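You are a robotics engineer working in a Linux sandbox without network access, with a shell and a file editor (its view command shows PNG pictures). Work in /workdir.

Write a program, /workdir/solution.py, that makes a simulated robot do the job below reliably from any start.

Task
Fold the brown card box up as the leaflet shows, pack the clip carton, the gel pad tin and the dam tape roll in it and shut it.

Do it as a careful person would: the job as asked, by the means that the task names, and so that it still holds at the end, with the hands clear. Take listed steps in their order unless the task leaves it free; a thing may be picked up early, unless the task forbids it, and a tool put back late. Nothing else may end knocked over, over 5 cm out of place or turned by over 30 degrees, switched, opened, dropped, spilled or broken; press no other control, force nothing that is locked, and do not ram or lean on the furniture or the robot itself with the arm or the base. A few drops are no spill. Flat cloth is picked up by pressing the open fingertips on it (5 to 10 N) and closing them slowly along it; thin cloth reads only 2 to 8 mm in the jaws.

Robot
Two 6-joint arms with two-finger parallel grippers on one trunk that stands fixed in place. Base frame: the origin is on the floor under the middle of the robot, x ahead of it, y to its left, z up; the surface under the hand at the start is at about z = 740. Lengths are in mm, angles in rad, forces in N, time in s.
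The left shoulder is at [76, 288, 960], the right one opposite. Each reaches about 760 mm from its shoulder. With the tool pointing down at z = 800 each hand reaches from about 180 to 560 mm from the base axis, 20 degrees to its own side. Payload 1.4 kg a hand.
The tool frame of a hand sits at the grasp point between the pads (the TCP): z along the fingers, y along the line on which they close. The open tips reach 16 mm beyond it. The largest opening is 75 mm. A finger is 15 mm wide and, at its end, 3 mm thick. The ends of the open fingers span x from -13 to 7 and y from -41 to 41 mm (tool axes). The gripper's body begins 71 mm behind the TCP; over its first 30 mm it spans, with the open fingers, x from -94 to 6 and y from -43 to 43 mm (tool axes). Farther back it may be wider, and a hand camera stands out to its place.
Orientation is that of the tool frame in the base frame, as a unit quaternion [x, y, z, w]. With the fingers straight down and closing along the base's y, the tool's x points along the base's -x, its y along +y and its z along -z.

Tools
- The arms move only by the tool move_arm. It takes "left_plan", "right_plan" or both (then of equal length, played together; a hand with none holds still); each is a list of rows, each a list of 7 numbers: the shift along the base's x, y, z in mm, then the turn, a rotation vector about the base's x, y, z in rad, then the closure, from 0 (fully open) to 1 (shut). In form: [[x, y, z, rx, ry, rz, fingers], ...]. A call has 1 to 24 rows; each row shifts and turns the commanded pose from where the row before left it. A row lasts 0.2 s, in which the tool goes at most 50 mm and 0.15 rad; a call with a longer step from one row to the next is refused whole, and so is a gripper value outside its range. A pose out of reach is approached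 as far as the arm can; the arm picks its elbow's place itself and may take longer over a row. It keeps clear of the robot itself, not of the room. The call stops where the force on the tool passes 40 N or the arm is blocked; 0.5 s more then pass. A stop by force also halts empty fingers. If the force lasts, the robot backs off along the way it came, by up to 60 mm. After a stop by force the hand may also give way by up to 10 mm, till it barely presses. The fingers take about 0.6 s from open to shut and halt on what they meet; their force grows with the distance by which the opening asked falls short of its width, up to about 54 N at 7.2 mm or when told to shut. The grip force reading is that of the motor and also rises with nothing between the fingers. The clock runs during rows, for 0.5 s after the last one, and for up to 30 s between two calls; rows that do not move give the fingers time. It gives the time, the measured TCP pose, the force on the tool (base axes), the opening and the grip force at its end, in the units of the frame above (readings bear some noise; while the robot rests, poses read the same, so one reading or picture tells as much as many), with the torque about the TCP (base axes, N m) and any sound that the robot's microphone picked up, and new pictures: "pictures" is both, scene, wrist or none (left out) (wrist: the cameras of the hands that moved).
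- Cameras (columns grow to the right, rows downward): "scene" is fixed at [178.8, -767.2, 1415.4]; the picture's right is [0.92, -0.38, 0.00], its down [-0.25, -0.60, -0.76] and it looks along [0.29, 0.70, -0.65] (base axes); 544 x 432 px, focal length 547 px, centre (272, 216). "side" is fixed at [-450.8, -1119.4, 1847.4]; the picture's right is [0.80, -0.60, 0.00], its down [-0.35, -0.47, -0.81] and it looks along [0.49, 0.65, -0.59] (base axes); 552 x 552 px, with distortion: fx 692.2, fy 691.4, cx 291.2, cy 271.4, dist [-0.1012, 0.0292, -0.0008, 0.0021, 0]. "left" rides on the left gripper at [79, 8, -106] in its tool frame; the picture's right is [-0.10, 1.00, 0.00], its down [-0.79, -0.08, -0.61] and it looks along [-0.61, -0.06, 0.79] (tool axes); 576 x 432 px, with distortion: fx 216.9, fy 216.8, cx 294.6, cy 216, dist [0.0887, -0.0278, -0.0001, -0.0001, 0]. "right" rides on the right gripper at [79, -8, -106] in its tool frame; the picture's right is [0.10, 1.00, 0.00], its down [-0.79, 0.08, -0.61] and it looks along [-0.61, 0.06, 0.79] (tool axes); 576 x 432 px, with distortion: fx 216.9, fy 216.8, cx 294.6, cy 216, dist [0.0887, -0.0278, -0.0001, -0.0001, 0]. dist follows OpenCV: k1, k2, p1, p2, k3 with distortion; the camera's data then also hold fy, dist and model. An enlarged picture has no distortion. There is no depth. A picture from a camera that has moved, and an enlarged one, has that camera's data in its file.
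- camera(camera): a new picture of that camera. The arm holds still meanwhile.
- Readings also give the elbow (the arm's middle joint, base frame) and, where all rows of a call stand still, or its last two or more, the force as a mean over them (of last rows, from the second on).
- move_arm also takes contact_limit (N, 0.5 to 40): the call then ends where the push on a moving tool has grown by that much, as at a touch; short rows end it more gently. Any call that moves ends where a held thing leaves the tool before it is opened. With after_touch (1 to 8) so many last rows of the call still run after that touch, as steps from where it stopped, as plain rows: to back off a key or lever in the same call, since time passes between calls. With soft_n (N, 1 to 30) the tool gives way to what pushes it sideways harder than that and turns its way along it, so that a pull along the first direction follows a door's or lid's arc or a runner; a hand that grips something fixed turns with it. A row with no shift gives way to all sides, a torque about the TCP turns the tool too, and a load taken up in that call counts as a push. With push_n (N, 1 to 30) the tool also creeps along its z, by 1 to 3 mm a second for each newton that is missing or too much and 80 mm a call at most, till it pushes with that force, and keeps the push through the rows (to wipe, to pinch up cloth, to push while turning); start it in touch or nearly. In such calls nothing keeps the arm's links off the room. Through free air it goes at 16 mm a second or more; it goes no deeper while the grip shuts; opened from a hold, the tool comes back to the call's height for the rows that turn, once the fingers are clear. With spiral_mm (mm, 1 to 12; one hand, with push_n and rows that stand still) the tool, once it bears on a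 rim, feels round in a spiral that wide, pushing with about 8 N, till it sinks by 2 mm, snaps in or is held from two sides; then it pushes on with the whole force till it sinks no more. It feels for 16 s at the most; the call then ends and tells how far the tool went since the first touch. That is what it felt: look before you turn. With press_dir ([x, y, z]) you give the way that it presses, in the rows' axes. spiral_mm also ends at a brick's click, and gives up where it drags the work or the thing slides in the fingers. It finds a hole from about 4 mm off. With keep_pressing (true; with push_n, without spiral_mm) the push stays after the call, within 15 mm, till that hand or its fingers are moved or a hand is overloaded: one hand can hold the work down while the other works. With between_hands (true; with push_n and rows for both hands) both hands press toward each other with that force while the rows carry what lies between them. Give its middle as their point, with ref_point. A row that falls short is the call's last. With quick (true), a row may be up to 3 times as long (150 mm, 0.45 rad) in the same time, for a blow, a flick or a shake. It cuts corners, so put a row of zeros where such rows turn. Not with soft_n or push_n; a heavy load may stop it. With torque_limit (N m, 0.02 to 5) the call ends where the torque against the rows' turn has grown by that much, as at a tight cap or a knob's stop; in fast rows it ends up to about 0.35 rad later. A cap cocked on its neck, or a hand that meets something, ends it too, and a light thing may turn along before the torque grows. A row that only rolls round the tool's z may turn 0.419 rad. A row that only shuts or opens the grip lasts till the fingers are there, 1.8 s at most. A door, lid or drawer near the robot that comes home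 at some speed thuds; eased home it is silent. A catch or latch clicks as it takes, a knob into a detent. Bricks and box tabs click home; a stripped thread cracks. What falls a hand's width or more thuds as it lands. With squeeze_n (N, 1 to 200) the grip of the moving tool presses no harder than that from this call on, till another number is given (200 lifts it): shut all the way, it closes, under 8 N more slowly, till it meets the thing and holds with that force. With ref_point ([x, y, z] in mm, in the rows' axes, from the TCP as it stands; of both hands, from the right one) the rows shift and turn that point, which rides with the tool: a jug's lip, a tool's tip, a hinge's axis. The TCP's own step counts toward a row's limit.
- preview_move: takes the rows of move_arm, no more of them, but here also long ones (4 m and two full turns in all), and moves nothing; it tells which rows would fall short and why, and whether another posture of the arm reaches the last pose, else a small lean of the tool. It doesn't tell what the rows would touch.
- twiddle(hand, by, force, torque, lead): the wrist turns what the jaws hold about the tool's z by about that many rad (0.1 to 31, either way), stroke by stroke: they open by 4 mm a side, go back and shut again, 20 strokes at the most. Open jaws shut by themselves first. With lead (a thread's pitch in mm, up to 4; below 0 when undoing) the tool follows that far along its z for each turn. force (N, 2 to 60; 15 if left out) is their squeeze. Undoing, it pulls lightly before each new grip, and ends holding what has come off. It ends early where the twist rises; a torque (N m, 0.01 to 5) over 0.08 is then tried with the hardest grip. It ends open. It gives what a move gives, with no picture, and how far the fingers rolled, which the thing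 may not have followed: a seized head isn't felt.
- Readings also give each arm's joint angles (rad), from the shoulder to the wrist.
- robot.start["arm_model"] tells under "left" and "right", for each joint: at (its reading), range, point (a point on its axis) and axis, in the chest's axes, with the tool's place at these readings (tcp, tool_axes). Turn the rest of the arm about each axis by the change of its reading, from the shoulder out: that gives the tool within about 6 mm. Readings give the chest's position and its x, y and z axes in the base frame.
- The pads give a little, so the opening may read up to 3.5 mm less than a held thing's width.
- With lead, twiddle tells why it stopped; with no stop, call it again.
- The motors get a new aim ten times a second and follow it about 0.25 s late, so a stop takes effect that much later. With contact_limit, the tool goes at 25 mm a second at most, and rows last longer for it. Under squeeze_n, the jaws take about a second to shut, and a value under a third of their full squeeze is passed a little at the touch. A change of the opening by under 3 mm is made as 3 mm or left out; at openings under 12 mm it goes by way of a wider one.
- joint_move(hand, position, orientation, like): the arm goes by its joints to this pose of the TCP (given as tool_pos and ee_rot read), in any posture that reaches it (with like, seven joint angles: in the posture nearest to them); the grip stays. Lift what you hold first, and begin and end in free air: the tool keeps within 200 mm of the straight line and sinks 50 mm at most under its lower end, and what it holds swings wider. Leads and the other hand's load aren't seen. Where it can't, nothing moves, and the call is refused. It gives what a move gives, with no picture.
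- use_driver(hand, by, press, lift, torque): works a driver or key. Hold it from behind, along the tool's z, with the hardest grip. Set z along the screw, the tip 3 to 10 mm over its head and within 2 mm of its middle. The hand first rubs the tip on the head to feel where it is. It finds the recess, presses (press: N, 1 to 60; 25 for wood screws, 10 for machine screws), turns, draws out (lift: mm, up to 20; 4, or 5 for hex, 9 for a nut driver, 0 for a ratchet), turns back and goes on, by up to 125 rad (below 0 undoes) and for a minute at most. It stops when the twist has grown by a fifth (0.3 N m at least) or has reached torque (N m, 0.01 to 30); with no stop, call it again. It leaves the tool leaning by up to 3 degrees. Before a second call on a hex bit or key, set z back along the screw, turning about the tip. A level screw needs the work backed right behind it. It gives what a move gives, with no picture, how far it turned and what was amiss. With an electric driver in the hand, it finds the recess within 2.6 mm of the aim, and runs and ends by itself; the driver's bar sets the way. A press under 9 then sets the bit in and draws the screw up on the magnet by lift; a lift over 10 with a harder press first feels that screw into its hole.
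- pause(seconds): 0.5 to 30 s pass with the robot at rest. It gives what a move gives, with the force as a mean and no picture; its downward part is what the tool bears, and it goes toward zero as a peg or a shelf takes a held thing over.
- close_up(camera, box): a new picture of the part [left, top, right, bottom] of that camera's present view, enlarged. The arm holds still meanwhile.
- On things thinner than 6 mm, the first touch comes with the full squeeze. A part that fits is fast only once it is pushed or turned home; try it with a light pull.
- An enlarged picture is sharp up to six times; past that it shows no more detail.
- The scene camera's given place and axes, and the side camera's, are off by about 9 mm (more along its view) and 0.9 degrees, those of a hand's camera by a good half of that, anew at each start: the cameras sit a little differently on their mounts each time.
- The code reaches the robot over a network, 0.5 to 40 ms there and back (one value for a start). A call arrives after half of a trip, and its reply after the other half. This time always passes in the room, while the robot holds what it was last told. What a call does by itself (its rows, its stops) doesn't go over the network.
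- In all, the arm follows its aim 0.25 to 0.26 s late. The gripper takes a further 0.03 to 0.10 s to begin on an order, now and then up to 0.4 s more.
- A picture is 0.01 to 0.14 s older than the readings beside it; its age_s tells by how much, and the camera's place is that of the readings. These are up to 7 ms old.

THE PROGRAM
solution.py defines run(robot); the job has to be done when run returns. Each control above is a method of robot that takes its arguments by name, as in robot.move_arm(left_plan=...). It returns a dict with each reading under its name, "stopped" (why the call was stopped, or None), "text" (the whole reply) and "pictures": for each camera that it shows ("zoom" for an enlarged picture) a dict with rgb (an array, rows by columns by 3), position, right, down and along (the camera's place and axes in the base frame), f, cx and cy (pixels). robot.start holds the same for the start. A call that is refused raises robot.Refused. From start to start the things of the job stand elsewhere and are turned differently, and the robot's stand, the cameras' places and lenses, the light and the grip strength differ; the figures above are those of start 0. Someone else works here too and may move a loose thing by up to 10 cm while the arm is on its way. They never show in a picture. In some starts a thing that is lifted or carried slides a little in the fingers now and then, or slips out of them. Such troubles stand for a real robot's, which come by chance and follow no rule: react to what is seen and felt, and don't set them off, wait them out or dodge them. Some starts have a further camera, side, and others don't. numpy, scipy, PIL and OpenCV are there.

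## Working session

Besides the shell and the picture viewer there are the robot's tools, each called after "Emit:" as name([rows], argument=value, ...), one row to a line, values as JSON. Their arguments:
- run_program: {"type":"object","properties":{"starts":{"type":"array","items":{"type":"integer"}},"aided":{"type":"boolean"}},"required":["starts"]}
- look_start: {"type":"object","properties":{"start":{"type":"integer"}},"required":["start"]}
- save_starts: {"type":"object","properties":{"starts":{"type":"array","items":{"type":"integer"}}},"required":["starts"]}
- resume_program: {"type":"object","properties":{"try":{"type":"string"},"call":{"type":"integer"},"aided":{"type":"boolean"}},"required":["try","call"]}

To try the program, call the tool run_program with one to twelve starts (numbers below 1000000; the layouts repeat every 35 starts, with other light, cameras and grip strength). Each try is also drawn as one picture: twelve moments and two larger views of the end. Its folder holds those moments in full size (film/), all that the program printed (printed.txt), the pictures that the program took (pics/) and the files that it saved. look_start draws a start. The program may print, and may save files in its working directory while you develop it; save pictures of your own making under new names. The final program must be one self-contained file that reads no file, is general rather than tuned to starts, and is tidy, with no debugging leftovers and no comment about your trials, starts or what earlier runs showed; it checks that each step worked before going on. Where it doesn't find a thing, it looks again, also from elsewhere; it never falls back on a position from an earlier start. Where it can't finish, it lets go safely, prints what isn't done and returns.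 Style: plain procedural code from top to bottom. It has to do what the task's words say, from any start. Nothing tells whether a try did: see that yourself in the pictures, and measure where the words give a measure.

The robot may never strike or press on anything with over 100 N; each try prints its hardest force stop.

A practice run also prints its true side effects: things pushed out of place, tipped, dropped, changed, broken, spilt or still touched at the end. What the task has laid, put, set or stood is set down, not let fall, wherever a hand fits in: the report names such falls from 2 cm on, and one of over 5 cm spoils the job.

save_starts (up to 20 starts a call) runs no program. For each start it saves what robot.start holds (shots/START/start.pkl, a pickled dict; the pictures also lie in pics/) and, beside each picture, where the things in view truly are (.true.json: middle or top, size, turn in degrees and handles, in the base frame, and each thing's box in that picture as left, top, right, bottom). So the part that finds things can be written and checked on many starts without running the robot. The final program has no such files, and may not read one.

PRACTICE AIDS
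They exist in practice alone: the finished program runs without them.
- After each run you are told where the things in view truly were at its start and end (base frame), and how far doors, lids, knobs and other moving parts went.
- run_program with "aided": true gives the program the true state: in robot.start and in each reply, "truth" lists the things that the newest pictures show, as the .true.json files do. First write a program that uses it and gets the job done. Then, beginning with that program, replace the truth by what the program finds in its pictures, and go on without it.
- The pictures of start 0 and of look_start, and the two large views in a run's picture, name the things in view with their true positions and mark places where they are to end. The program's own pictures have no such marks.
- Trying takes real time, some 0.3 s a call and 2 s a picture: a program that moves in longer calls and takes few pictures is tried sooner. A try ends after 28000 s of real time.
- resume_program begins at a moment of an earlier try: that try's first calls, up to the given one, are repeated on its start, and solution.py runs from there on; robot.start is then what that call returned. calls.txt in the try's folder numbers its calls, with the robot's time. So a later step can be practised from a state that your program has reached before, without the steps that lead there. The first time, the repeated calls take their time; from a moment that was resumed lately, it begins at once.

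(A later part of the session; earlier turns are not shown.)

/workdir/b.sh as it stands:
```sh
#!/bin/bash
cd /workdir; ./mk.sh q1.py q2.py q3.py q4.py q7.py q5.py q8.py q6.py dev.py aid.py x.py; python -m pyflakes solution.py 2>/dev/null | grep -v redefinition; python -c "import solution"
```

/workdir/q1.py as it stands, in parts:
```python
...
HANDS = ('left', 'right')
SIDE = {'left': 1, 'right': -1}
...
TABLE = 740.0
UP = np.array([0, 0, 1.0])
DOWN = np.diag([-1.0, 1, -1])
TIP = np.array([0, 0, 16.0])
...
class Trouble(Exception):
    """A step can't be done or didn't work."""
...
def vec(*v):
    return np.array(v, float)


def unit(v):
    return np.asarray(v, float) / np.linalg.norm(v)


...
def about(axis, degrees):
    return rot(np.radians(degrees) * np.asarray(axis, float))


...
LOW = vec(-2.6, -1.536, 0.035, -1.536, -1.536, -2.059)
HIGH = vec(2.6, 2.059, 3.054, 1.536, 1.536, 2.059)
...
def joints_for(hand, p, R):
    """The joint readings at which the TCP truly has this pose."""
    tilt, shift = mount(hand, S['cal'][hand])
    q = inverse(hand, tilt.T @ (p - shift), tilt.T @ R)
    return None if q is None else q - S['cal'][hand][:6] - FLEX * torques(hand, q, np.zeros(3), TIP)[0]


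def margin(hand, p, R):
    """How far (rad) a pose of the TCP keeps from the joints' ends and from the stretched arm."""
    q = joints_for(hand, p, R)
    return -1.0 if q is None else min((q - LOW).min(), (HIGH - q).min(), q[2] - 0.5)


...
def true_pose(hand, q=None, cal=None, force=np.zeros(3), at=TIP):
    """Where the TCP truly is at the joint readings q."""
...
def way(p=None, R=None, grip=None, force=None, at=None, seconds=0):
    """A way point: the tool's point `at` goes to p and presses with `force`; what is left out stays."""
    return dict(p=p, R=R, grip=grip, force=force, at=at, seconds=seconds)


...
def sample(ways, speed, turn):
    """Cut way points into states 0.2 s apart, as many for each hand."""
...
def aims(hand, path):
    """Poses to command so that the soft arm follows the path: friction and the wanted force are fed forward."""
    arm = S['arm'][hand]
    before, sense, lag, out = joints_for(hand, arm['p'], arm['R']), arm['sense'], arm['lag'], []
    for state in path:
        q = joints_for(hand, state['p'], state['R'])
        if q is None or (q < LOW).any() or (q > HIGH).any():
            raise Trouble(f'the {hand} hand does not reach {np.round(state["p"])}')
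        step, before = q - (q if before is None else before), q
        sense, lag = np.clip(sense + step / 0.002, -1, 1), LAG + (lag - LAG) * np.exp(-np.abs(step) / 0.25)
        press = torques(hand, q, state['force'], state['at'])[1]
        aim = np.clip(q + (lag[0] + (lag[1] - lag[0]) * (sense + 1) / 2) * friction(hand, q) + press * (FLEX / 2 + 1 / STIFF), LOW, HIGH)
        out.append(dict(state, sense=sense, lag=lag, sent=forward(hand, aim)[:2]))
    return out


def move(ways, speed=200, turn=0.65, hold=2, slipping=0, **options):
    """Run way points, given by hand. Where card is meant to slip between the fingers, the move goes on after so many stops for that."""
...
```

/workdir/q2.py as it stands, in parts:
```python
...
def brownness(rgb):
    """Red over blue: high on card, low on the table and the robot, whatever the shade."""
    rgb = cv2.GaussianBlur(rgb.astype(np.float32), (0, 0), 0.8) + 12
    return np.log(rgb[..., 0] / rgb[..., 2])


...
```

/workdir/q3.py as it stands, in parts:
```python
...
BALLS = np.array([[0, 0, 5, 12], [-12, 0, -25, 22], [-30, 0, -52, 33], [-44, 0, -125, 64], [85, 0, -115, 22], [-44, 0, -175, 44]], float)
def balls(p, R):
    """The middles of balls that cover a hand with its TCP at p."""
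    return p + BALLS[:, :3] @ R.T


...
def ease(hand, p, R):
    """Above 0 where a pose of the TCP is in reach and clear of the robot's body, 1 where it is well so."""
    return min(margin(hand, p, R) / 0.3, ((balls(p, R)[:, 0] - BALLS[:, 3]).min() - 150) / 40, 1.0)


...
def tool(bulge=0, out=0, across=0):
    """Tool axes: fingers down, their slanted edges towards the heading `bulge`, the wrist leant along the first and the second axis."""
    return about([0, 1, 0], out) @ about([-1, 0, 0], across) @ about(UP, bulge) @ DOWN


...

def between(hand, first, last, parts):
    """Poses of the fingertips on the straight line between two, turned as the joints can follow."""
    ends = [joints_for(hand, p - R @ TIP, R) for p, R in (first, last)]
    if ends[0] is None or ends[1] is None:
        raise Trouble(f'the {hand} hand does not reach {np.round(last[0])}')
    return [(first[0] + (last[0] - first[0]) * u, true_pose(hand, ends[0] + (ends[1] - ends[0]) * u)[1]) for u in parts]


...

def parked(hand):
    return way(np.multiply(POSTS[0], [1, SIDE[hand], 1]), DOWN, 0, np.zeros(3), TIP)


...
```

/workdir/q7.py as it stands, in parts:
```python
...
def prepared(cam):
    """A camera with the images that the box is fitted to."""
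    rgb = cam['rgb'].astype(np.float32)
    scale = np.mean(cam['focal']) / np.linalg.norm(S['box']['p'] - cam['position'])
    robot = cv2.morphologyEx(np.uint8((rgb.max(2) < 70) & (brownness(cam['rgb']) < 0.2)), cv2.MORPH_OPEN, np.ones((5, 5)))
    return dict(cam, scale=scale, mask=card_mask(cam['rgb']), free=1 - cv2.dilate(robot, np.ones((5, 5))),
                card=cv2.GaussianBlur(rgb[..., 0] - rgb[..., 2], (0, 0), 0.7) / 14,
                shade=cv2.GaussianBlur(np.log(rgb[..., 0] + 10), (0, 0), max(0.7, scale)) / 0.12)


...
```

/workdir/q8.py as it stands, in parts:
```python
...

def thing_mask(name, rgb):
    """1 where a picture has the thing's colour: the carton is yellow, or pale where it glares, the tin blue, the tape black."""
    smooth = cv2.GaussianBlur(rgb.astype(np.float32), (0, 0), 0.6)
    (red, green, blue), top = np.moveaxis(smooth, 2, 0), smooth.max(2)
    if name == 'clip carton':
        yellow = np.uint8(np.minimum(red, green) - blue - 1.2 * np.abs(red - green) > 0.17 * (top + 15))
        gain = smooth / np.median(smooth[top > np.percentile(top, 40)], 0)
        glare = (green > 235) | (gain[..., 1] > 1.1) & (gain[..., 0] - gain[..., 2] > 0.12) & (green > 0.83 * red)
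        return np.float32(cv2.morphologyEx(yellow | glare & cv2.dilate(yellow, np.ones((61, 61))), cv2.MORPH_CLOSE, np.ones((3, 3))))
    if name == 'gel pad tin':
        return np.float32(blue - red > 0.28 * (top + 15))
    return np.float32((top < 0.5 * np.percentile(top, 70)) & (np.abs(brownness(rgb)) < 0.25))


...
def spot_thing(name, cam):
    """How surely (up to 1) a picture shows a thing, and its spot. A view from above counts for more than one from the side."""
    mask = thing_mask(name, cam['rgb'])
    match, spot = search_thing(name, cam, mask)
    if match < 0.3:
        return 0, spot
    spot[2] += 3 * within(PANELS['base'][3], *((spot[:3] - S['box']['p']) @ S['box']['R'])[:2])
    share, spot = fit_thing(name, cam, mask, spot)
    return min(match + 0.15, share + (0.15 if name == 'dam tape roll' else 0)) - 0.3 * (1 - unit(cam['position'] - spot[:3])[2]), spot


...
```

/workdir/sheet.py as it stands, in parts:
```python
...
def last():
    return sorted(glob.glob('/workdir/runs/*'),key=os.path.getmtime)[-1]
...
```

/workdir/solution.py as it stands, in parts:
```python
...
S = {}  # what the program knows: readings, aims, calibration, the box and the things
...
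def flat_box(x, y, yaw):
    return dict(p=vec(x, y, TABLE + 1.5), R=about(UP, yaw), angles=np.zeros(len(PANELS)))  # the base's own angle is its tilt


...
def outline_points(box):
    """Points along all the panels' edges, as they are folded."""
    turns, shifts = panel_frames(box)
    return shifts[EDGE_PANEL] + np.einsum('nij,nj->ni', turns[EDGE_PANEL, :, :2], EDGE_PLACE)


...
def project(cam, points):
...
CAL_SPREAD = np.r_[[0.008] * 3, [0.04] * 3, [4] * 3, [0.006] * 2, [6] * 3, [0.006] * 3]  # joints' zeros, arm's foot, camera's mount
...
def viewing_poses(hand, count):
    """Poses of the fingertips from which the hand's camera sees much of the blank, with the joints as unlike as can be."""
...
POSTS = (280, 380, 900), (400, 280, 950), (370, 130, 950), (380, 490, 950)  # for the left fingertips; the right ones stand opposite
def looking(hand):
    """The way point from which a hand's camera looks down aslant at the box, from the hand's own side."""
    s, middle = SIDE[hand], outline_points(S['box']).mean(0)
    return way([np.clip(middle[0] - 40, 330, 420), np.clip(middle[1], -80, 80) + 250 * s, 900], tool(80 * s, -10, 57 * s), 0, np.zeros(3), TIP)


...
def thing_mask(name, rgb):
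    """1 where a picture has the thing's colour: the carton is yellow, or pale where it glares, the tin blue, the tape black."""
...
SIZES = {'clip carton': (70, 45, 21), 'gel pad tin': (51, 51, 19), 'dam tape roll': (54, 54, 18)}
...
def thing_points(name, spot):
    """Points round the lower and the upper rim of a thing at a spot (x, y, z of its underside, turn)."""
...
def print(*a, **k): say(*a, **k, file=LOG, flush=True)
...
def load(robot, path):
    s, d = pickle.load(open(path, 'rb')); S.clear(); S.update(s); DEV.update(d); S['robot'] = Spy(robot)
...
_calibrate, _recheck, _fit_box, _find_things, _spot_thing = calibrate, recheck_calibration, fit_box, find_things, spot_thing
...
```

```bash
cd /workdir; for s in 10 13 35; do echo == $s; awk '/roll_front front/{c++} c>=1&&/^>/&&!/roll_front/{exit} c>=1' runs/085_start$s/log.txt | cut -c1-150 | grep -v "^Drawing"| head -26; done; sed -n 1254,1258p solution.py
```

```text
== 10
> 228 roll_front front wall t 652
   1255 l -96 -89 45 e -0 1 0 w2.0 F 0 0 1 | 360 -2 759 -1 6 bw=2 lbe=91 lfe=91 ls=79 rbe=91 rfe=91 rs=83
   1256 r 94 -1 1 e 0 -1 -5 w0.0 F 0 0 0 | 
   1258 l -91 -89 25 e 2 1 -1 w2.0 F 0 0 -14 | 362 -4 742 0 0 bw=0 fw=7 iw=2 ls=82 wt=3
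   1259 r 21 0 52 e 2 0 -4 w0.0 F -2 0 0 | fw=71
   1260 l -91 -84 25 e 2 3 -1 w2.0 F 0 0 -14 | ls=90
   1261 r 1 2 55 e 1 2 0 w0.0 F -4 -0 0 | 363 -2 741 1 0 fw=91
   1232 r -1 3 58 e 4 3 -13 w17.8 F -4 -0 -0 | 364 2 745 2 2 ls=92
   1232 r -4 4 58 e 8 4 -12 w23.2 F -6 -0 1 | 365 4 744 2 2 
   1232 r -12 9 56 e 7 9 -9 w29.8 F -7 0 2 | 366 11 742 4 0 lfe=116 rfe=101 wt=7
   1232 r -13 10 55 e 12 10 -4 w34.3 F -6 -0 1 | wt=9
   1232 r 3 10 54 e 8 10 -1 w25.8 F 1 -0 -4 | fw=78 lfe=91 rfe=91 wt=3
   1232 r 8 -2 38 e 14 -2 -10 w25.7 F 1 -0 -3 | fw=82
   1232 r -1 -2 38 e 6 -2 -1 w22.6 F 0 -0 -0 | fw=90 iw=5 wt=6
   1232 r -5 -2 32 e 17 -2 4 w29.0 F -1 0 -4 | iw=11 lfe=101 rfe=94 wt=13
   1232 r -2 -2 25 e 19 -2 8 w25.3 F -2 0 -5 | iw=8 lfe=112 rfe=99 wt=16
   1232 r -1 -2 19 e 18 -2 6 w20.6 F -2 -0 -6 | 
   1271 r -2 0 12 e 5 0 -1 w0.0 F -2 0 -2 | iw=12 lfe=110 wt=20
   1274 r 3 2 14 e 12 2 -2 w12.7 F -2 0 0 | iw=7 rfe=98 wt=16
   1275 r 1 2 15 e 8 2 -1 w0.0 F -2 0 -2 | iw=9 lfe=106 wt=18
   grasp [(0.0, 45.9)]
   1278 r 4 -2 -2 e 11 -2 -12 w0.0 F 0 0 -10 | iw=12 rfe=96 wt=25
   1274 r 2 5 15 e 12 5 -1 w12.6 F -2 0 0 | iw=6 wt=17
   1275 r 1 5 16 e 8 5 -0 w0.0 F -2 0 -2 | iw=8 lfe=102
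   1278 r 5 0 -1 e 12 0 -11 w0.0 F 0 0 -10 | iw=12 rfe=94 wt=25
  seen #19 0.28 360 19 1.2 fw=65 wt=15 iw=45 rs=88 | err 1.5 -26.4 -0.5 fw:65(52) wt:15(10) iw:45(1) rs:88(82)
== 13
> 265 roll_front front wall t 736
   1255 l -96 -89 45 e 0 1 1 w2.1 F 0 0 1 | 363 0 759 -1 6 bw=2 lbe=91 lfe=91 ls=79 rbe=90 rfe=90 rs=84
   STOP 274 roll_front:1256 stopped in row 3 (right hand): the force on the tool passed its limit at 40 N (the readings are from after the stop); the 
  seen #24 0.89 359 2 -1.4 ls=81 | err 0.6 0.7 -0.2 
> 281 roll_front front wall t 768
   1255 l -99 -90 43 e -3 1 -1 w2.1 F 0 0 1 | 361 0 759 -1 6 
   STOP 288 roll_front:1256 stopped in row 3 (right hand): the force on the tool passed its limit at 40 N (the readings are from after the stop); the 
  seen #25 0.90 358 14 -1.5  | err 0.8 0.8 -0.3 
> 295 roll_front front wall t 798
   1255 l -98 -90 43 e -2 1 -1 w2.1 F 0 0 1 | 360 13 759 -2 6 ls=78
   1256 r 93 -4 4 e -1 -4 -2 w0.0 F 0 0 0 | 
   1258 l -92 -92 24 e 1 -1 -2 w2.1 F 0 0 -14 | 361 11 742 -1 0 bw=0 fw=6 iw=3 ls=80 wt=3
   1259 r 19 -3 55 e -0 -3 -1 w0.0 F -2 -0 0 | fw=73
   1260 l -94 -86 24 e -1 1 -2 w2.1 F 0 0 -14 | ls=91
   1261 r 1 -1 55 e 1 -1 0 w0.0 F -3 -0 0 | fw=91
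   1232 r -1 1 58 e 4 1 -13 w17.8 F -3 -0 -0 | 363 16 743 1 1 lfe=93 rfe=92
   1232 r -3 2 57 e 9 2 -13 w23.1 F -6 -0 1 | 363 18 743 1 1 wt=5
   1232 r -11 6 56 e 8 6 -9 w30.1 F -7 0 2 | 364 25 741 3 0 lfe=113 rfe=102 wt=8
   1232 r -13 6 56 e 12 6 -3 w34.3 F -6 0 1 | lfe=117 rfe=103
   1232 r 2 7 54 e 6 7 -1 w24.8 F 1 -0 -4 | fw=80 lfe=100 rfe=90 wt=2
   1232 r 9 -8 35 e 14 -8 -13 w24.5 F 1 0 -3 | fw=83 lfe=97
   1232 r -1 -3 38 e 5 -3 -1 w20.6 F 0 0 0 | fw=90 iw=5 wt=6
   1232 r -5 -4 34 e 17 -4 6 w28.7 F -1 0 -4 | iw=10 lfe=104 rfe=96 wt=12
   1232 r -1 -5 23 e 20 -5 6 w23.8 F -2 -0 -5 | iw=9 lfe=113 rfe=100 wt=16
   1232 r 1 -5 19 e 20 -5 6 w19.9 F -2 0 -7 | 
   1271 r -2 -2 12 e 5 -2 -1 w0.0 F -2 -0 -2 | iw=12 wt=22
== 35
> 231 roll_front front wall t 665
   1255 l -94 -88 46 e 2 2 2 w2.1 F 0 0 1 | 351 -1 759 -1 6 bw=2 lbe=91 lfe=91 ls=79 rbe=91 rfe=91 rs=84
   1256 r 94 -0 2 e -0 -0 -4 w0.0 F 0 0 0 | 
   1258 l -91 -89 26 e 2 1 1 w2.1 F 0 0 -14 | 353 0 742 -1 0 bw=0 fw=6 iw=2 ls=82 wt=3
   1259 r 19 1 55 e 0 1 -1 w0.0 F -2 0 0 | fw=71
   1260 l -92 -84 27 e 1 3 1 w2.1 F 0 0 -14 | ls=90
   1261 r -1 4 57 e -1 4 2 w0.0 F -4 0 0 | fw=91
   1232 r -9 3 76 e -4 3 5 w17.9 F -4 0 -0 | 354 3 741 1 0 iw=9 lfe=97 rfe=94 wt=12
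   1232 r -15 3 75 e -3 3 5 w24.0 F -3 0 -4 | iw=12 wt=19
   1232 r -23 4 69 e -4 4 4 w31.5 F -1 0 -6 | wt=38
   1232 r -22 4 50 e 3 4 -9 w35.8 F 1 0 -8 | fw=81 lfe=91 rfe=89 rs=88 wt=88
   1232 r -16 3 50 e -3 3 -5 w35.8 F 1 -0 -4 | fw=75 iw=10 wt=91
   1232 r -16 4 51 e -2 4 3 w35.6 F 1 -0 -2 | iw=8
   1232 r -16 3 48 e -1 3 9 w30.2 F 0 -0 -3 | iw=10 rs=90 wt=95
   1232 r -17 3 48 e 5 3 20 w29.4 F -1 -0 -4 | 
   1232 r -17 3 47 e 4 3 30 w26.1 F -2 0 -8 | iw=13
   1232 r -16 3 47 e 3 3 34 w22.1 F -2 -0 -7 | iw=9 lfe=93 rfe=91
   1271 r -9 4 48 e -2 4 35 w0.0 F -2 0 -2 | fw=79 iw=3 wt=98
   1274 r -16 4 48 e -7 4 32 w13.2 F -2 0 0 | fw=77 lfe=91
   1275 r -8 4 47 e -1 4 31 w0.0 F -2 0 -2 | lfe=93 rfe=94
   grasp [(0.0, 19.2)]
   1278 r -6 3 43 e 1 3 33 w0.0 F 0 0 -10 | 
   1278 r -6 1 43 e 1 1 33 w0.0 F 0 0 -17 | 
   STOP 261 roll_front:1278 stopped in row 3 (right hand): the force on the tool passed its limit at 42 N (the readings are from after the stop); the 
  seen #20 0.81 353 32 -0.1 fw=53 wt=15 iw=45 | err 0.7 0.1 -0.1 wt:15(57) iw:45(2)
    else:
        move({holder: way(*on_side(side, changed(dict(S['box'], p=S['box']['p'] + 14 * UP), base=6)), force=UP)}, speed=60)
        move({hand: fork(94, 6, 50, 0, 0, 0)}, speed=60)
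        path = [fork(83, 28, 50, 0, 1, -1), fork(66, 46, 50, 0, 1, -1), fork(40, 56, 50, 0, 1.5, -1), fork(19, 56, 50, 0, 2, 0), fork(0, 55, 48, 0, 3.5, 0)]
    move({holder: [way(p, R), way(force=-14 * UP)]}, speed=40)
```

```bash
cd /workdir; awk '/roll_front front/{c++} c>=2&&/^>/&&!/roll_front/{exit} c>=2' runs/085_start35/log.txt | cut -c1-110 | head -24; tail -8 runs/085_start35/log.txt | cut -c1-200; sed -n 1,16p runs/085_start41/log.txt | cut -c1-140; cat runs/085_start14/log.txt | cut -c1-200 | head -12; cat vi.py | head -30
```

```text
> 276 roll_front front wall t 761
   1258 l -95 -90 25 e -2 -0 -1 w2.1 F 0 0 -14 | 357 -2 741 1 0 fw=50 iw=2 lfe=90 ls=82 rfe=91 rs=84 wt=57
   1259 r -24 -1 69 e -6 -1 5 w42.5 F -3 0 0 | fw=83 wt=62
   1260 l -94 -86 26 e -1 0 -0 w2.1 F 0 0 -14 | ls=91
   1261 r -30 -1 61 e 0 -1 2 w35.8 F -4 -0 0 | fw=91 rfe=98 wt=66
   1232 r -29 -1 50 e -2 -1 2 w32.9 F -3 0 -3 | iw=5 lfe=92 rs=88 wt=85
   1232 r -27 -0 41 e -3 -0 3 w30.0 F -2 -0 -4 | iw=10 rfe=95 rs=91 wt=98
   1232 r -27 -0 37 e -5 -0 9 w30.0 F -1 -0 -4 | iw=18
   1232 r -23 1 14 e -2 1 -3 w24.9 F -2 -0 -6 | iw=56 rfe=92
   1232 r -20 1 13 e -1 1 0 w23.0 F -3 0 -5 | iw=61
   1271 r -7 1 15 e -0 1 2 w8.5 F -2 -0 -2 | 358 0 741 1 0 iw=110 lfe=90 rfe=90 rs=88 wt=70
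   1274 r -12 3 15 e -2 3 -1 w14.2 F -2 -0 0 | iw=98 wt=73
   1275 r -9 3 15 e -2 3 -1 w14.1 F -2 -0 -2 | 
   grasp [(14.1, 8.7)]
   1278 r -8 4 12 e -1 4 2 w14.4 F 0 0 -10 | 
   1278 r -8 5 7 e -1 5 -3 w14.8 F 0 0 -17 | 
   1278 r -8 5 0 e -1 5 -10 w14.5 F 0 0 -23 | iw=102 wt=71
   1274 r -11 5 14 e -1 5 -2 w13.0 F -2 -0 0 | iw=101 wt=78
   1275 r -7 5 14 e 0 5 -2 w8.8 F -2 -0 -2 | wt=80
   1278 r -6 6 12 e 1 6 2 w8.8 F 0 0 -10 | 
   SOUND 301 roll_front:1278 heard: click, click
   1278 r -6 5 12 e 1 5 2 w8.8 F 0 0 -17 | 
  seen #22 0.81 363 1 1.3 fw=88 wt=78 iw=101 rs=89 ls=92 | err 1.3 0.7 0.2 
  seen #30 0.77 381 -30 -0.0 lf=69 | err 0.1 1.1 0.2 
  found #31 +1 carton [398.5 350.5 740.   -1. ] err -1 2 0
> 385 carry clip carton t 1048
  hover #32 0.97 carton [401.5 348.5 740.    0. ] err 2 0 1
   grasp [(45.6, 13.0)]
Drawing back: the left hand does not reach [341. 257. 920.]
Giving up, as the left hand does not reach [341. 257. 920.]. Not done: packing, shutting the lid
   STOP 407 back_off:722 None ['left hand out of reach, approached as far as the arm can: row 11 (row 11: joint 4 at its end (1 is at the shoulder); short by 6.0 mm and 0.0 rad)']
off [-0.2 -1.5  0. ] -0.05 scene [  2.1   3.3 -13.8] [ 0.3 -1.1  0.7] views 12
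edge 276 box [array([ 499.9,  -36.5, -135. ])]
  found #1 +2 carton [ 419.5 -308.5  740.    60. ] err 1 -1 0; tin [ 429.5 -203.   740.     0. ] err 1 -1 0; roll [455.  239.5 740.    0. ] 
> 20 set_aside clip carton t 90
  hover #2 0.97 carton [ 420.5 -307.   740.    60. ] err 2 0 0
   grasp [(44.3, 10.9)]
  found #3 +2 carton [ 350. -364.  740.   48.] err -51 44 -12; tin [ 429.5 -203.   740.     0. ] err 1 -1 0; roll [455. 239. 740.   0.] err 
> 33 set_aside clip carton t 124
  hover #4 0.88 carton [ 404.  -411.5  740.    59. ] err 3 -3 -1
  hover #5 0.96 carton [ 402.5 -411.   740.    60. ] err 2 -3 0
   grasp [(43.0, 13.8)]
  found #6 +2 carton [ 349. -368.  740.   56.] err -55 38 -4; tin [ 429.5 -203.   740.     0. ] err 1 -1 0; roll [454.5 239.5 740.    0. ] e
> 51 set_aside clip carton t 163
  hover #7 0.94 carton [ 406. -409.  740.   60.] err 2 -3 0
  hover #8 0.97 carton [ 405. -409.  740.   60.] err 1 -3 0
   grasp [(42.9, 13.9)]
off [ 3.8 -3.7  0. ] -0.29 scene [ 1.5 -9.9  6. ] [ 0.5 -0.6 -0.7] views 12
edge 328 box [array([ 463.6,  126.1, -118.3])]
  found #1 +4 carton [ 476.5 -179.   740.   167. ] err 1 -2 0; tin [489.5 -79.5 740.    0. ] err -0 -3 0; roll [599.5 514.  740.    0. ] err 1 -3 0
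> 26 set_aside clip carton t 107
  hover #2 0.98 carton [ 475. -177.  740.  167.] err -1 -0 0
   grasp [(44.1, 11.7)]
  found #3 +4 carton [ 421. -409.  740.  164.] err -3 -1 -2; tin [489.5 -79.5 740.    0. ] err -0 -3 0; roll [600.  514.5 740.    0. ] err 1 -3 0
> 45 set_aside gel pad tin t 152
  hover #4 0.91 tin [488.5 -78.  740.    0. ] err -1 -1 0
   grasp [(50.0, 10.8)]
  found #5 +4 carton [ 421. -410.  740.  164.] err -3 -2 -2; tin [ 526.5 -411.5  740.     0. ] err -1 -3 0; roll [600.  514.5 740.    0. ] err 1 -3 0
Giving up, as the left hand does not reach [385. 472. 960.]. Not done: making room for the box, folding the sides up, folding the ears in, rolling the front wall, folding the back wall, the wings and 
exec(open('vt.py').read().split("if __name__")[0])
import json
EDGES=dict(zip(range(23),[176,180,176,212,324,310,284,290,300,220,164,244,172,212,316,188,184,220,140,232,232,290,188]))
def show(name,cam,t):
    m,s=spot_thing(name,cam)
    if m==0: return f'{m:5.2f}             '
    return f"{m:5.2f} {s[0]-t[0]:4.0f}{s[1]-t[1]:4.0f}{0 if is_round(name) else wrap(2*(s[3]-t[3]))/2:4.0f}" if np.linalg.norm(s[:2]-t[:2])<40 else f'{m:5.2f} !!{s[0]:4.0f}{s[1]:5.0f} '
if sys.argv[1]=='shots':
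  for n in range(23):
    st=pickle.load(open(f'shots/{n}/start.pkl','rb')); T={}
    for f in glob.glob(f'shots/{n}/pics/*.true.json'):
        for t in json.load(open(f))['things']: T[t['name']]=t
    S['edge']=EDGES[n]; S['box']=flat_box(0,0,0)
    print(f'{n:2}',' || '.join('|'.join(show(k,camera_of(st['pictures'][c]),[*T[k]['centre'],T[k]['yaw']]) for c in ('scene','left','right')) for k in SIZES))
else:
  for run in sys.argv[1].split(','):
    for kind in ('things','thing','box'):
      for o in obs(run,kind):
        t=time.time()
        if kind=='box':
            if 'carry' not in o['step'] and 'aside' not in o['step']: continue
            o['wide']=o['close'][:1]+o['wide'][1:]
        print(run,o['n'],' || '.join('|'.join(show(k,c,o['things'][k]+[*o['off'],0]) for c in o['wide']) for k in ([o['name']] if kind=='thing' else SIZES)),round(time.time()-t,1))
```

```bash
cd /workdir; cat > vo.py <<'EOF'
import sys,pickle,cv2,numpy as np
from solution import *
import solution as M
run,n=sys.argv[1],int(sys.argv[2]); o=pickle.load(open(f'runs/{run}/obs_{n:03d}.pkl','rb')); S.update(o['S']); ims=[]
for cam in o['cams']:
    im=np.ascontiguousarray(cam['rgb'][...,::-1]); k=float(sys.argv[3]) if len(sys.argv)>3 else 1
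    if o['kind']=='box':
        for p in project(cam,outline_points(o['fitted'])): cv2.circle(im,tuple(int(v) for v in p),1,(0,0,255),-1)
    else:
        for name in SIZES:
            m,spot=M._spot_thing(name,cam); t=o['things'].get(name)
            print(name,round(m,2),spot,None if t is None else spot-t)
            if m>0.3:
                for p in project(cam,thing_points(name,spot)): cv2.circle(im,tuple(int(v) for v in p),1,(0,0,255),-1)
    ims.append(cv2.resize(im,(int(im.shape[1]*432/im.shape[0]*k),int(432*k)),interpolation=cv2.INTER_AREA))
cv2.imwrite('pics/s.png',np.hstack(ims))
EOF
python vo.py 085_start41 3 0.9
```

```text
clip carton 0.98 [ 402. -410.  740.   60.] [ 1.  -3.   0.5  0. ]
gel pad tin 0 [ 416. -184.  740.    0.] [-13.   17.    0.5 110. ]
dam tape roll 0.66 [455.5 242.5 740.    0. ] [-0.5 -1.5  0.  59. ]
clip carton 0 [290.  30. 740.  60.] [-111.   437.     0.5    0. ]
gel pad tin 0 [ 276. -570.  740.    0.] [-153.  -369.     0.5  110. ]
dam tape roll 0.85 [455. 239. 740.   0.] [-1. -5.  0. 59.]
clip carton 0.93 [ 403.5 -409.   740.    60. ] [ 2.5 -2.   0.5  0. ]
gel pad tin 0.81 [ 430. -201.  740.    0.] [  1.    0.    0.5 110. ]
dam tape roll 0 [ 518. -388.  740.    0.] [  62. -632.    0.   59.]
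```

View /workdir/pics/s.png

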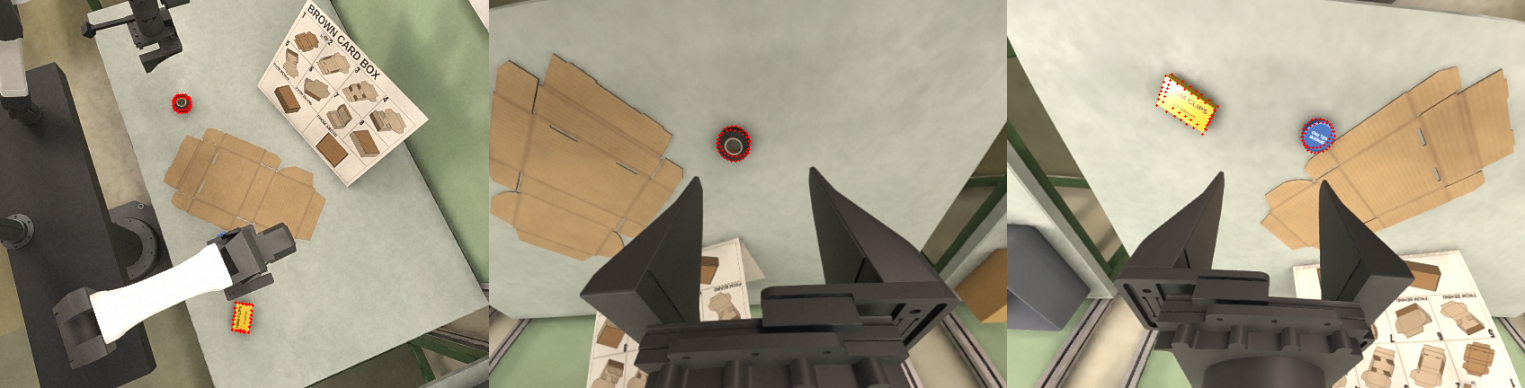

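```bash
cd /workdir; ls runs/085_start41/pics | grep png | sed -n 18,44p | tr '\n' ' '; python - <<'EOF'
import pickle,json,glob,cv2
from solution import *
import solution as M
o=pickle.load(open('runs/085_start41/obs_003.pkl','rb')); S.update(o['S'])
for f in sorted(glob.glob('runs/085_start41/pics/0[34]*_scene.png'))[:4]:
    cam=dict(o['cams'][0],rgb=cv2.imread(f)[...,::-1].copy()); print(f,M._spot_thing('clip carton',cam))
    if M._spot_thing('clip carton',cam)[1][0]<360:
        cv2.imwrite('pics/s.png',cv2.resize(np.hstack([cam['rgb'][200:,100:400,::-1],np.uint8(np.dstack([thing_mask('clip carton',cam['rgb'])[200:,100:400]*255]*3))]),None,fx=1.5,fy=1.5))
EOF
```

```text
022_right.png 023_right.png 027_left.png 027_right.png 027_scene.png 028_zoom.png 029_left.png 029_right.png 029_scene.png 030_left.png 030_right.png 030_scene.png 033_right.png 045_left.png 045_right.png 045_scene.png 046_left.png 046_right.png 046_scene.png 047_left.png 047_right.png 047_scene.png 049_right.png 052_right.png 066_left.png 066_right.png 066_scene.png runs/085_start41/pics/030_scene.png (np.float64(0.5696154282432608), array([ 261.5, -292.5,  740. ,    1. ]))
runs/085_start41/pics/045_scene.png (np.float64(0.5040616522144444), array([ 408., -393.,  740.,  145.]))
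runs/085_start41/pics/046_scene.png (np.float64(0.5193244982374764), array([ 406.5, -394. ,  740. ,  144. ]))
runs/085_start41/pics/047_scene.png (np.float64(0.9833329774689493), array([ 402., -410.,  740.,   60.]))
```

View /workdir/pics/s.png

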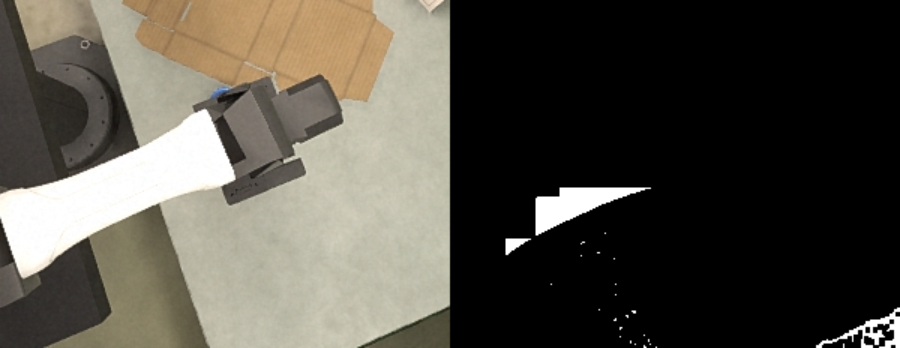

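```bash
cd /workdir; python - <<'EOF'
import pickle,json,glob,cv2
from solution import *
im=cv2.imread('runs/085_start41/pics/045_right.png'); 
cv2.imwrite('pics/s.png',cv2.resize(np.hstack([im,np.uint8(np.dstack([thing_mask('clip carton',im[...,::-1].copy())*255]*3))]),None,fx=.7,fy=.7,interpolation=cv2.INTER_AREA))
EOF
```

```text
(no output)
```

View /workdir/pics/s.png

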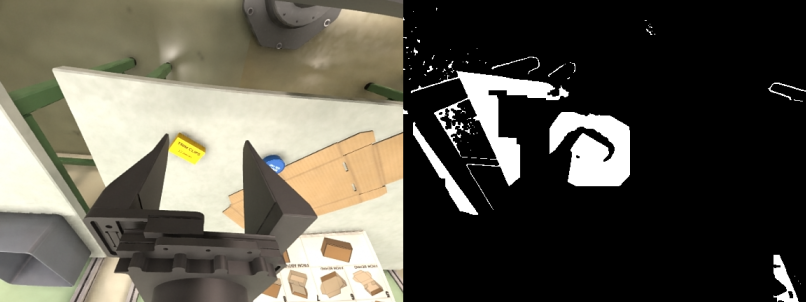

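```bash
cd /workdir; cp solution.py sol_old.py; python - <<'EOF'
s=open('q8.py').read()
old=s[s.index("        glare = (green > 235)"):s.index("    if name == 'gel pad tin':")]
new='''        glare = (green > 235) | (gain[..., 1] > 1.1) & (gain[..., 0] - gain[..., 2] > 0.12) & (green > 0.83 * red)
        patches = cv2.connectedComponents(np.uint8(glare) & ~yellow)[1]
        glare &= ~np.isin(patches, patches[cv2.dilate(yellow, np.ones((61, 61))) == 0])
        return np.float32(cv2.morphologyEx(yellow | glare, cv2.MORPH_CLOSE, np.ones((3, 3))))
'''
s=s.replace(old,new); open('q8.py','w').write(s)
EOF
./b.sh; cat > t21.py <<'EOF'
import pickle,glob,sys,numpy as np
import solution as A, sol_old as B
n=0; rows=[]
for f in sorted(glob.glob('runs/08[25]_*/obs_*.pkl')+glob.glob('runs/073_*/obs_*.pkl')):
    o=pickle.load(open(f,'rb'))
    if o['kind']=='box' or o.get('name','clip carton')!='clip carton' or 'clip carton' not in o['things']: continue
    n+=1
    if n%2: continue
    for i,cam in enumerate(o['cams']):
        r=[]
        for M in (B,A):
            M.S.update(o['S']); m,s=M._spot_thing('clip carton',cam); r+=[m,np.linalg.norm(s[:2]-o['things']['clip carton'][:2]-o['off'][:2])]
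        rows.append(r)
        if abs(r[0]-r[2])>0.1 and max(r[0],r[2])>0.5: print(f[5:],i,np.round(r,2))
rows=np.array(rows); print(len(rows))
for k in (0,2): print('good',((rows[:,k]>0.72)&(rows[:,k+1]<12)).sum(),'false sure',((rows[:,k]>0.72)&(rows[:,k+1]>12)).sum(),'false half',((rows[:,k]>0.5)&(rows[:,k+1]>25)).sum())
EOF
python t21.py
```

```text
082_start3/obs_005.pkl 0 [ 0.7 65.   0.4 14.6]
085_start11/obs_036.pkl 0 [ 0.8  4.5  0.  24.5]
085_start11/obs_040.pkl 0 [ 0.8  4.5  0.  21.1]
085_start11/obs_046.pkl 0 [ 0.8  6.6  0.  25.5]
246
good 158 false sure 3 false half 1
good 155 false sure 3 false half 0
```

```bash
cd /workdir; python - <<'EOF'
import pickle,glob,cv2,numpy as np
import solution as A, sol_old as B
ims=[]
for f in ('085_start11/obs_036.pkl','085_start11/obs_046.pkl'):
    o=pickle.load(open('runs/'+f,'rb')); cam=o['cams'][0]; c=A.project(cam,o['things']['clip carton'][:3]).astype(int); sl=np.s_[max(c[1]-60,0):c[1]+60,max(c[0]-70,0):c[0]+70]
    ims.append(np.hstack([cam['rgb'][sl][...,::-1]]+[np.uint8(np.dstack([M.thing_mask('clip carton',cam['rgb'])[sl]*255]*3)) for M in (B,A)]))
cv2.imwrite('pics/s.png',cv2.resize(np.vstack(ims),None,fx=1.5,fy=1.5))
for f in sorted(glob.glob('runs/08[25]_*/obs_*.pkl')):
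    o=pickle.load(open(f,'rb'))
    if o['kind']=='box' or 'clip carton' not in o['things'] or o.get('name','clip carton')!='clip carton' or 'start1' not in f: continue
    for i,cam in enumerate(o['cams']):
        A.S.update(o['S']); m,s=A._spot_thing('clip carton',cam); e=np.linalg.norm(s[:2]-o['things']['clip carton'][:2]-o['off'][:2])
        if m>0.65 and e>12: print(f,i,round(m,2),round(e),o['step'])
EOF
```

```text
runs/085_start11/obs_036.pkl 2 0.71 14 carry clip carton
```

View /workdir/pics/s.png

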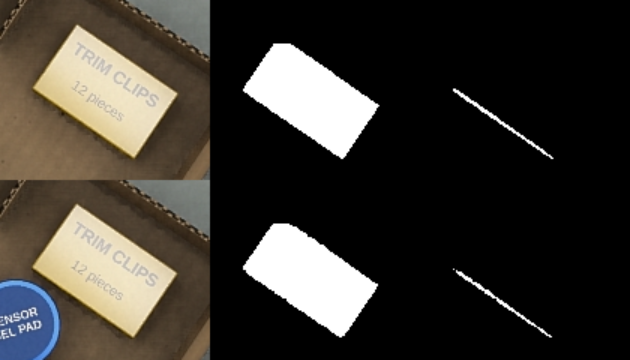

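```bash
cd /workdir; python - <<'EOF'
s=open('q8.py').read()
old=s[s.index("        patches = cv2.connectedComponents"):s.index("    if name == 'gel pad tin':")]
new='''        patches = cv2.connectedComponents(np.uint8(glare) & ~yellow)[1]
        areas = np.bincount(patches.ravel()) * ((cam['position'][2] - TABLE - 21) / cam['focal'][0]) ** 2
        glare &= (areas[patches] < 5000) & np.isin(patches, patches[cv2.dilate(yellow, np.ones((7, 7))) > 0])
        return np.float32(cv2.morphologyEx(yellow | glare, cv2.MORPH_CLOSE, np.ones((3, 3))))
'''
s=s.replace(old,new)
s=s.replace("def thing_mask(name, rgb):","def thing_mask(name, cam):").replace("smooth = cv2.GaussianBlur(rgb.astype","smooth = cv2.GaussianBlur(cam['rgb'].astype").replace("brownness(rgb)","brownness(cam['rgb'])").replace("thing_mask(name, cam['rgb'])","thing_mask(name, cam)")
open('q8.py','w').write(s)
EOF
./b.sh; python t21.py
```

```text
082_start3/obs_005.pkl 0 [ 0.7 65.   0.4 14.6]
085_start11/obs_036.pkl 0 [0.8 4.5 1.  0.8]
085_start11/obs_040.pkl 0 [0.8 4.5 1.  0.8]
085_start11/obs_046.pkl 0 [0.8 6.6 1.  1.1]
246
good 158 false sure 3 false half 1
good 158 false sure 3 false half 0
```

```bash
cd /workdir; python - <<'EOF'
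s=open('q3.py').read()
old=s[s.index("def between(hand"):s.index("def parked(hand)")]
new='''def eased(hand, tip, R):
    """The fingertips' place with these axes or, where the arm can't take them, with the fingers tipped away from its shoulder."""
    axis = unit(np.cross(tip - [60, 300 * SIDE[hand], 0], UP))
    for degrees in range(0, 45, 3):
        turn = about(axis, degrees) @ R
        if margin(hand, tip - turn @ TIP, turn) > 0.04:
            return tip, turn
    return tip, R


def between(hand, first, last, parts):
    """Poses of the fingertips on the straight line between two, turned as the joints can follow."""
    ends = [joints_for(hand, p - R @ TIP, R) for p, R in (first, last)]
    if ends[0] is None or ends[1] is None:
        raise Trouble(f'the {hand} hand does not reach {np.round(last[0])}')
    return [(first[0] + (last[0] - first[0]) * u, true_pose(hand, ends[0] + (ends[1] - ends[0]) * u)[1]) for u in parts]


def travel(ways, **options):
    """Take hands to their first way points over the top of the box, then along the rest."""
    points, legs = outline_points(S['box']), {}
    for h, path in ways.items():
        first, *rest = path if isinstance(path, list) else [path]
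        arm = S['arm'][h]
        here, there = arm['p'] + arm['R'] @ TIP, first['p'] + first['R'] @ (TIP - first['at'])
        aside = np.linalg.norm(points[:, None, :2] - np.linspace(here, there, 12)[:, :2], axis=2).min(1)
        top = max((points[:, 2] - np.maximum(aside - 90, 0)).max() + 35, TABLE + 80)
        here[2], there[2] = max(here[2], top), max(there[2], top)
        start, end = eased(h, here, arm['R']), eased(h, there, first['R'])
        poses = [eased(h, *pose) for pose in between(h, start, end, (0.25, 0.5, 0.75))] + [end]
        legs[h] = [way(*start, force=np.zeros(3), at=TIP), *(way(*pose, first['grip']) for pose in poses), first, *rest]
    move(legs, **options)


'''
s=s.replace(old,new); open('q3.py','w').write(s)
s=open('q1.py').read()
s=s.replace("if q is None or (q < LOW).any() or (q > HIGH).any():","if q is None or (q < LOW - 0.12).any() or (q > HIGH + 0.12).any():")
open('q1.py','w').write(s)
EOF
./b.sh; cat > t22.py <<'EOF'
import pickle,numpy as np,time
import solution as M
from solution import *
rng=np.random.default_rng(0)
st,d=pickle.load(open('runs/085_start35/ck_385.pkl','rb')); S.update(st); lidbox=S['box']
S['cal']={h:np.zeros(17) for h in HANDS}
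for p in POSTS: print(p, round(margin('left',np.array(p)-DOWN@TIP,DOWN),2), round(margin('right',np.array(p)*[1,-1,1]-DOWN@TIP,DOWN),2))
worst=[]
def fake(legs,**o):
    for h,path in sample(legs,200,0.65).items():
        qs=[joints_for(h,s['p'],s['R']) for s in path]
        v=[9 if q is None else max((LOW-q).max(),(q-HIGH).max()) for q in qs]; b=min((balls(s['p'],s['R'])[:,0]-BALLS[:,3]).min() for s in path)
        worst.append((max(v),b,tag,h,np.round(path[int(np.argmax(v))]['p']))); S['arm'][h].update(path[-1])
M.move=fake
for k in range(12):
    S['cal']={h:rng.normal(size=17)*CAL_SPREAD for h in HANDS}
    S['box']=flat_box(rng.uniform(290,520),rng.uniform(-170,150),rng.uniform(-180,180))
    for h in HANDS:
        tag='view'
        for p,R in viewing_poses(h,7): travel({h:way(p,R,at=TIP)})
        tag='park'; travel({h:parked(h)})
        for post in POSTS+POSTS[:1]: tag='post'; travel({h: way(np.multiply(post, [1, SIDE[h], 1]), DOWN, 0, np.zeros(3), TIP)})
        tag='look'; travel({h:looking(h)})
    S['box']=lidbox
    for h in HANDS:
        for _ in range(4):
            p=vec(rng.uniform(300,560),SIDE[h]*rng.uniform(-50,500),835); R=about(UP,rng.uniform(-180,180))@tool(0,rng.choice([0,15,-15,30,-30]),0)
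            if ease(h,p,R)>0.2:
                tag='hover'; travel({h:way(p,R,0,at=np.zeros(3))}); tag='look2'; travel({h:looking(h)})
worst.sort(key=lambda w:-w[0]); print(len(worst)); [print(round(w[0],2),*w[1:]) for w in worst[:8]]
worst.sort(key=lambda w:w[1]); [print(round(w[0],2),*w[1:]) for w in worst[:5]]
EOF
python t22.py
```

```text
(280, 380, 900) 0.48 0.48
(400, 280, 950) 0.18 0.18
(370, 130, 950) 0.16 0.16
(380, 490, 950) 0.12 0.12
444
0.01 277.72426758873956 hover left [528. 161. 936.]
0.01 277.72426758873956 look2 left [528. 161. 936.]
-0.0 277.72426758873956 look2 left [459. 154. 936.]
-0.0 277.72426758873956 hover left [459. 154. 936.]
-0.03 263.0 post right [ 380. -490.  966.]
-0.03 289.97924080014127 hover right [ 419. -324.  901.]
-0.03 277.72426758873956 hover left [357. 275. 934.]
-0.03 277.7242675887395 look2 left [357. 275. 934.]
-0.21 164.0527116803408 park right [ 303. -150.  880.]
-0.24 164.12841270007877 park left [303. 150. 880.]
-0.25 172.82245819106723 park right [ 303. -137.  884.]
-0.05 173.0 post left [380. 490. 966.]
-0.05 173.0 post right [ 380. -490.  966.]
```

```bash
cd /workdir; for s in 9 11 40 41 42 10 13; do echo == $s; grep -B1 -A9 "^   1271.*w[5-9]" runs/085_start$s/log.txt | grep -v "grasp\|^>" | cut -c1-80 | awk '/seen/{exit} 1' | sed 's/ e [-0-9 ]* w/ w/; s/ [lr]fe=[0-9]*//g; s/ [lr]s=[0-9]*//g' | tr -s ' ' | tr '\n' ';'; echo; done
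```

```text
== 9
 1232 r -22 6 13 w23.5 F -3 -0 -6 | iw=60; 1271 r -8 8 14 w8.4 F -2 -0 -2 | iw=111 wt=70; 1274 r -12 8 15 w14.3 F -2 -0 0 | iw=98 wt=73; 1275 r -10 8 15 w14.0 F -2 -0 -2 | ; 1278 r -10 8 14 w14.0 F 0 0 -10 | ; 1278 r -10 9 12 w14.3 F 0 0 -17 | ; 1278 r -10 9 8 w14.8 F 0 0 -23 | ; SOUND 255 roll_front:1274 heard: click, click; 1274 r -12 9 15 w13.2 F -2 -0 0 | wt=82; 1275 r -8 9 15 w9.0 F -2 -0 -2 | ;
== 11
 1232 r -23 1 10 w23.2 F -2 -0 -5 | iw=63; 1271 r -9 2 12 w8.7 F -2 0 -2 | iw=110 wt=70; 1274 r -13 4 13 w13.0 F -2 0 0 | iw=107; 1275 r -9 4 13 w9.0 F -2 0 -2 | iw=110; 1278 r -7 5 12 w9.0 F 0 0 -10 | ; SOUND 296 roll_front:1278 heard: click, click; 1278 r -7 5 11 w9.2 F 0 0 -17 | iw=100 wt=80;
== 40
 1232 r -20 2 10 w23.1 F -3 0 -5 | iw=70 wt=90; 1271 r -6 3 11 w8.4 F -2 0 -2 | iw=111 wt=69; 1274 r -10 2 15 w12.9 F -2 0 0 | 379 2 744 2 2 iw=105; 1275 r -6 2 15 w8.8 F -2 0 -2 | iw=110 wt=71; 1278 r -4 4 10 w8.8 F 0 0 -10 | 379 2 741 2 0 ; SOUND 316 roll_front:1278 heard: click, click; 1278 r -4 4 9 w9.1 F 0 0 -17 | iw=100 wt=80;
== 41
 1232 r -22 3 11 w23.2 F -2 -0 -5 | iw=67 wt=92; 1271 r -8 4 11 w8.5 F -2 -0 -2 | iw=111 wt=69; 1274 r -13 4 12 w13.8 F -2 -0 0 | iw=101 wt=71; 1275 r -10 4 12 w13.5 F -2 -0 -2 | ; 1278 r -8 5 9 w13.5 F 0 0 -10 | ; 1278 r -8 6 0 w13.0 F 0 0 -17 | iw=105; 1274 r -12 6 12 w12.8 F -2 -0 0 | iw=103 wt=76; 1275 r -8 6 12 w8.9 F -2 -0 -2 | wt=78; 1278 r -6 7 10 w8.9 F 0 0 -10 | ; 1278 r -6 7 9 w8.9 F 0 0 -17 | iw=101 wt=79;
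== 42
 1232 r -21 3 12 w23.4 F -2 0 -6 | iw=62 wt=96; 1271 r -7 4 13 w8.2 F -2 -0 -2 | iw=109 wt=71; 1274 r -11 5 14 w12.5 F -2 -0 0 | wt=70; 1275 r -8 5 14 w8.9 F -2 -0 -2 | wt=72; 1278 r -5 6 12 w8.9 F 0 0 -10 | ; 1278 r -6 5 12 w8.9 F 0 0 -17 | ; SOUND 266 roll_front:1278 heard: click, click; 1278 r -4 3 10 w8.9 F 0 0 -23 | iw=100 wt=80;
== 10
 1232 r -21 3 12 w23.6 F -3 -0 -6 | iw=62 wt=96; 1271 r -7 4 13 w8.6 F -2 -0 -2 | iw=111 wt=69; 1274 r -10 4 15 w12.7 F -2 -0 0 | iw=105; 1275 r -7 4 15 w10.7 F -2 -0 -2 | iw=107; 1278 r -6 4 7 w11.0 F 0 0 -10 | ; 1278 r -7 3 1 w11.0 F 0 0 -17 | ; 1274 r -10 5 10 w12.6 F -2 -0 0 | iw=103 wt=76; 1275 r -6 5 10 w8.6 F -2 -0 -2 |; 1278 r -5 5 7 w8.6 F 0 0 -10 | ; 1278 r -5 5 6 w8.6 F 0 0 -17 | wt=78;
== 13
 1232 r -20 2 12 w22.8 F -2 0 -5 | iw=65 wt=94; 1271 r -8 3 14 w8.8 F -2 -0 -2 | iw=110 wt=70; 1274 r -11 5 14 w12.9 F -2 -0 0 | ; 1275 r -7 5 14 w8.8 F -2 -0 -2 | ; 1278 r -6 5 12 w8.8 F 0 0 -10 | ; 1278 r -6 5 11 w8.8 F 0 0 -17 | ; 1278 r -5 3 10 w9.1 F 0 0 -23 | iw=101 wt=80; SOUND 366 roll_front:1274 heard: click, click; 1274 r -11 4 13 w12.9 F -2 -0 0 | iw=98; 1275 r -7 4 13 w8.8 F -2 -0 -2 | wt=81;
```

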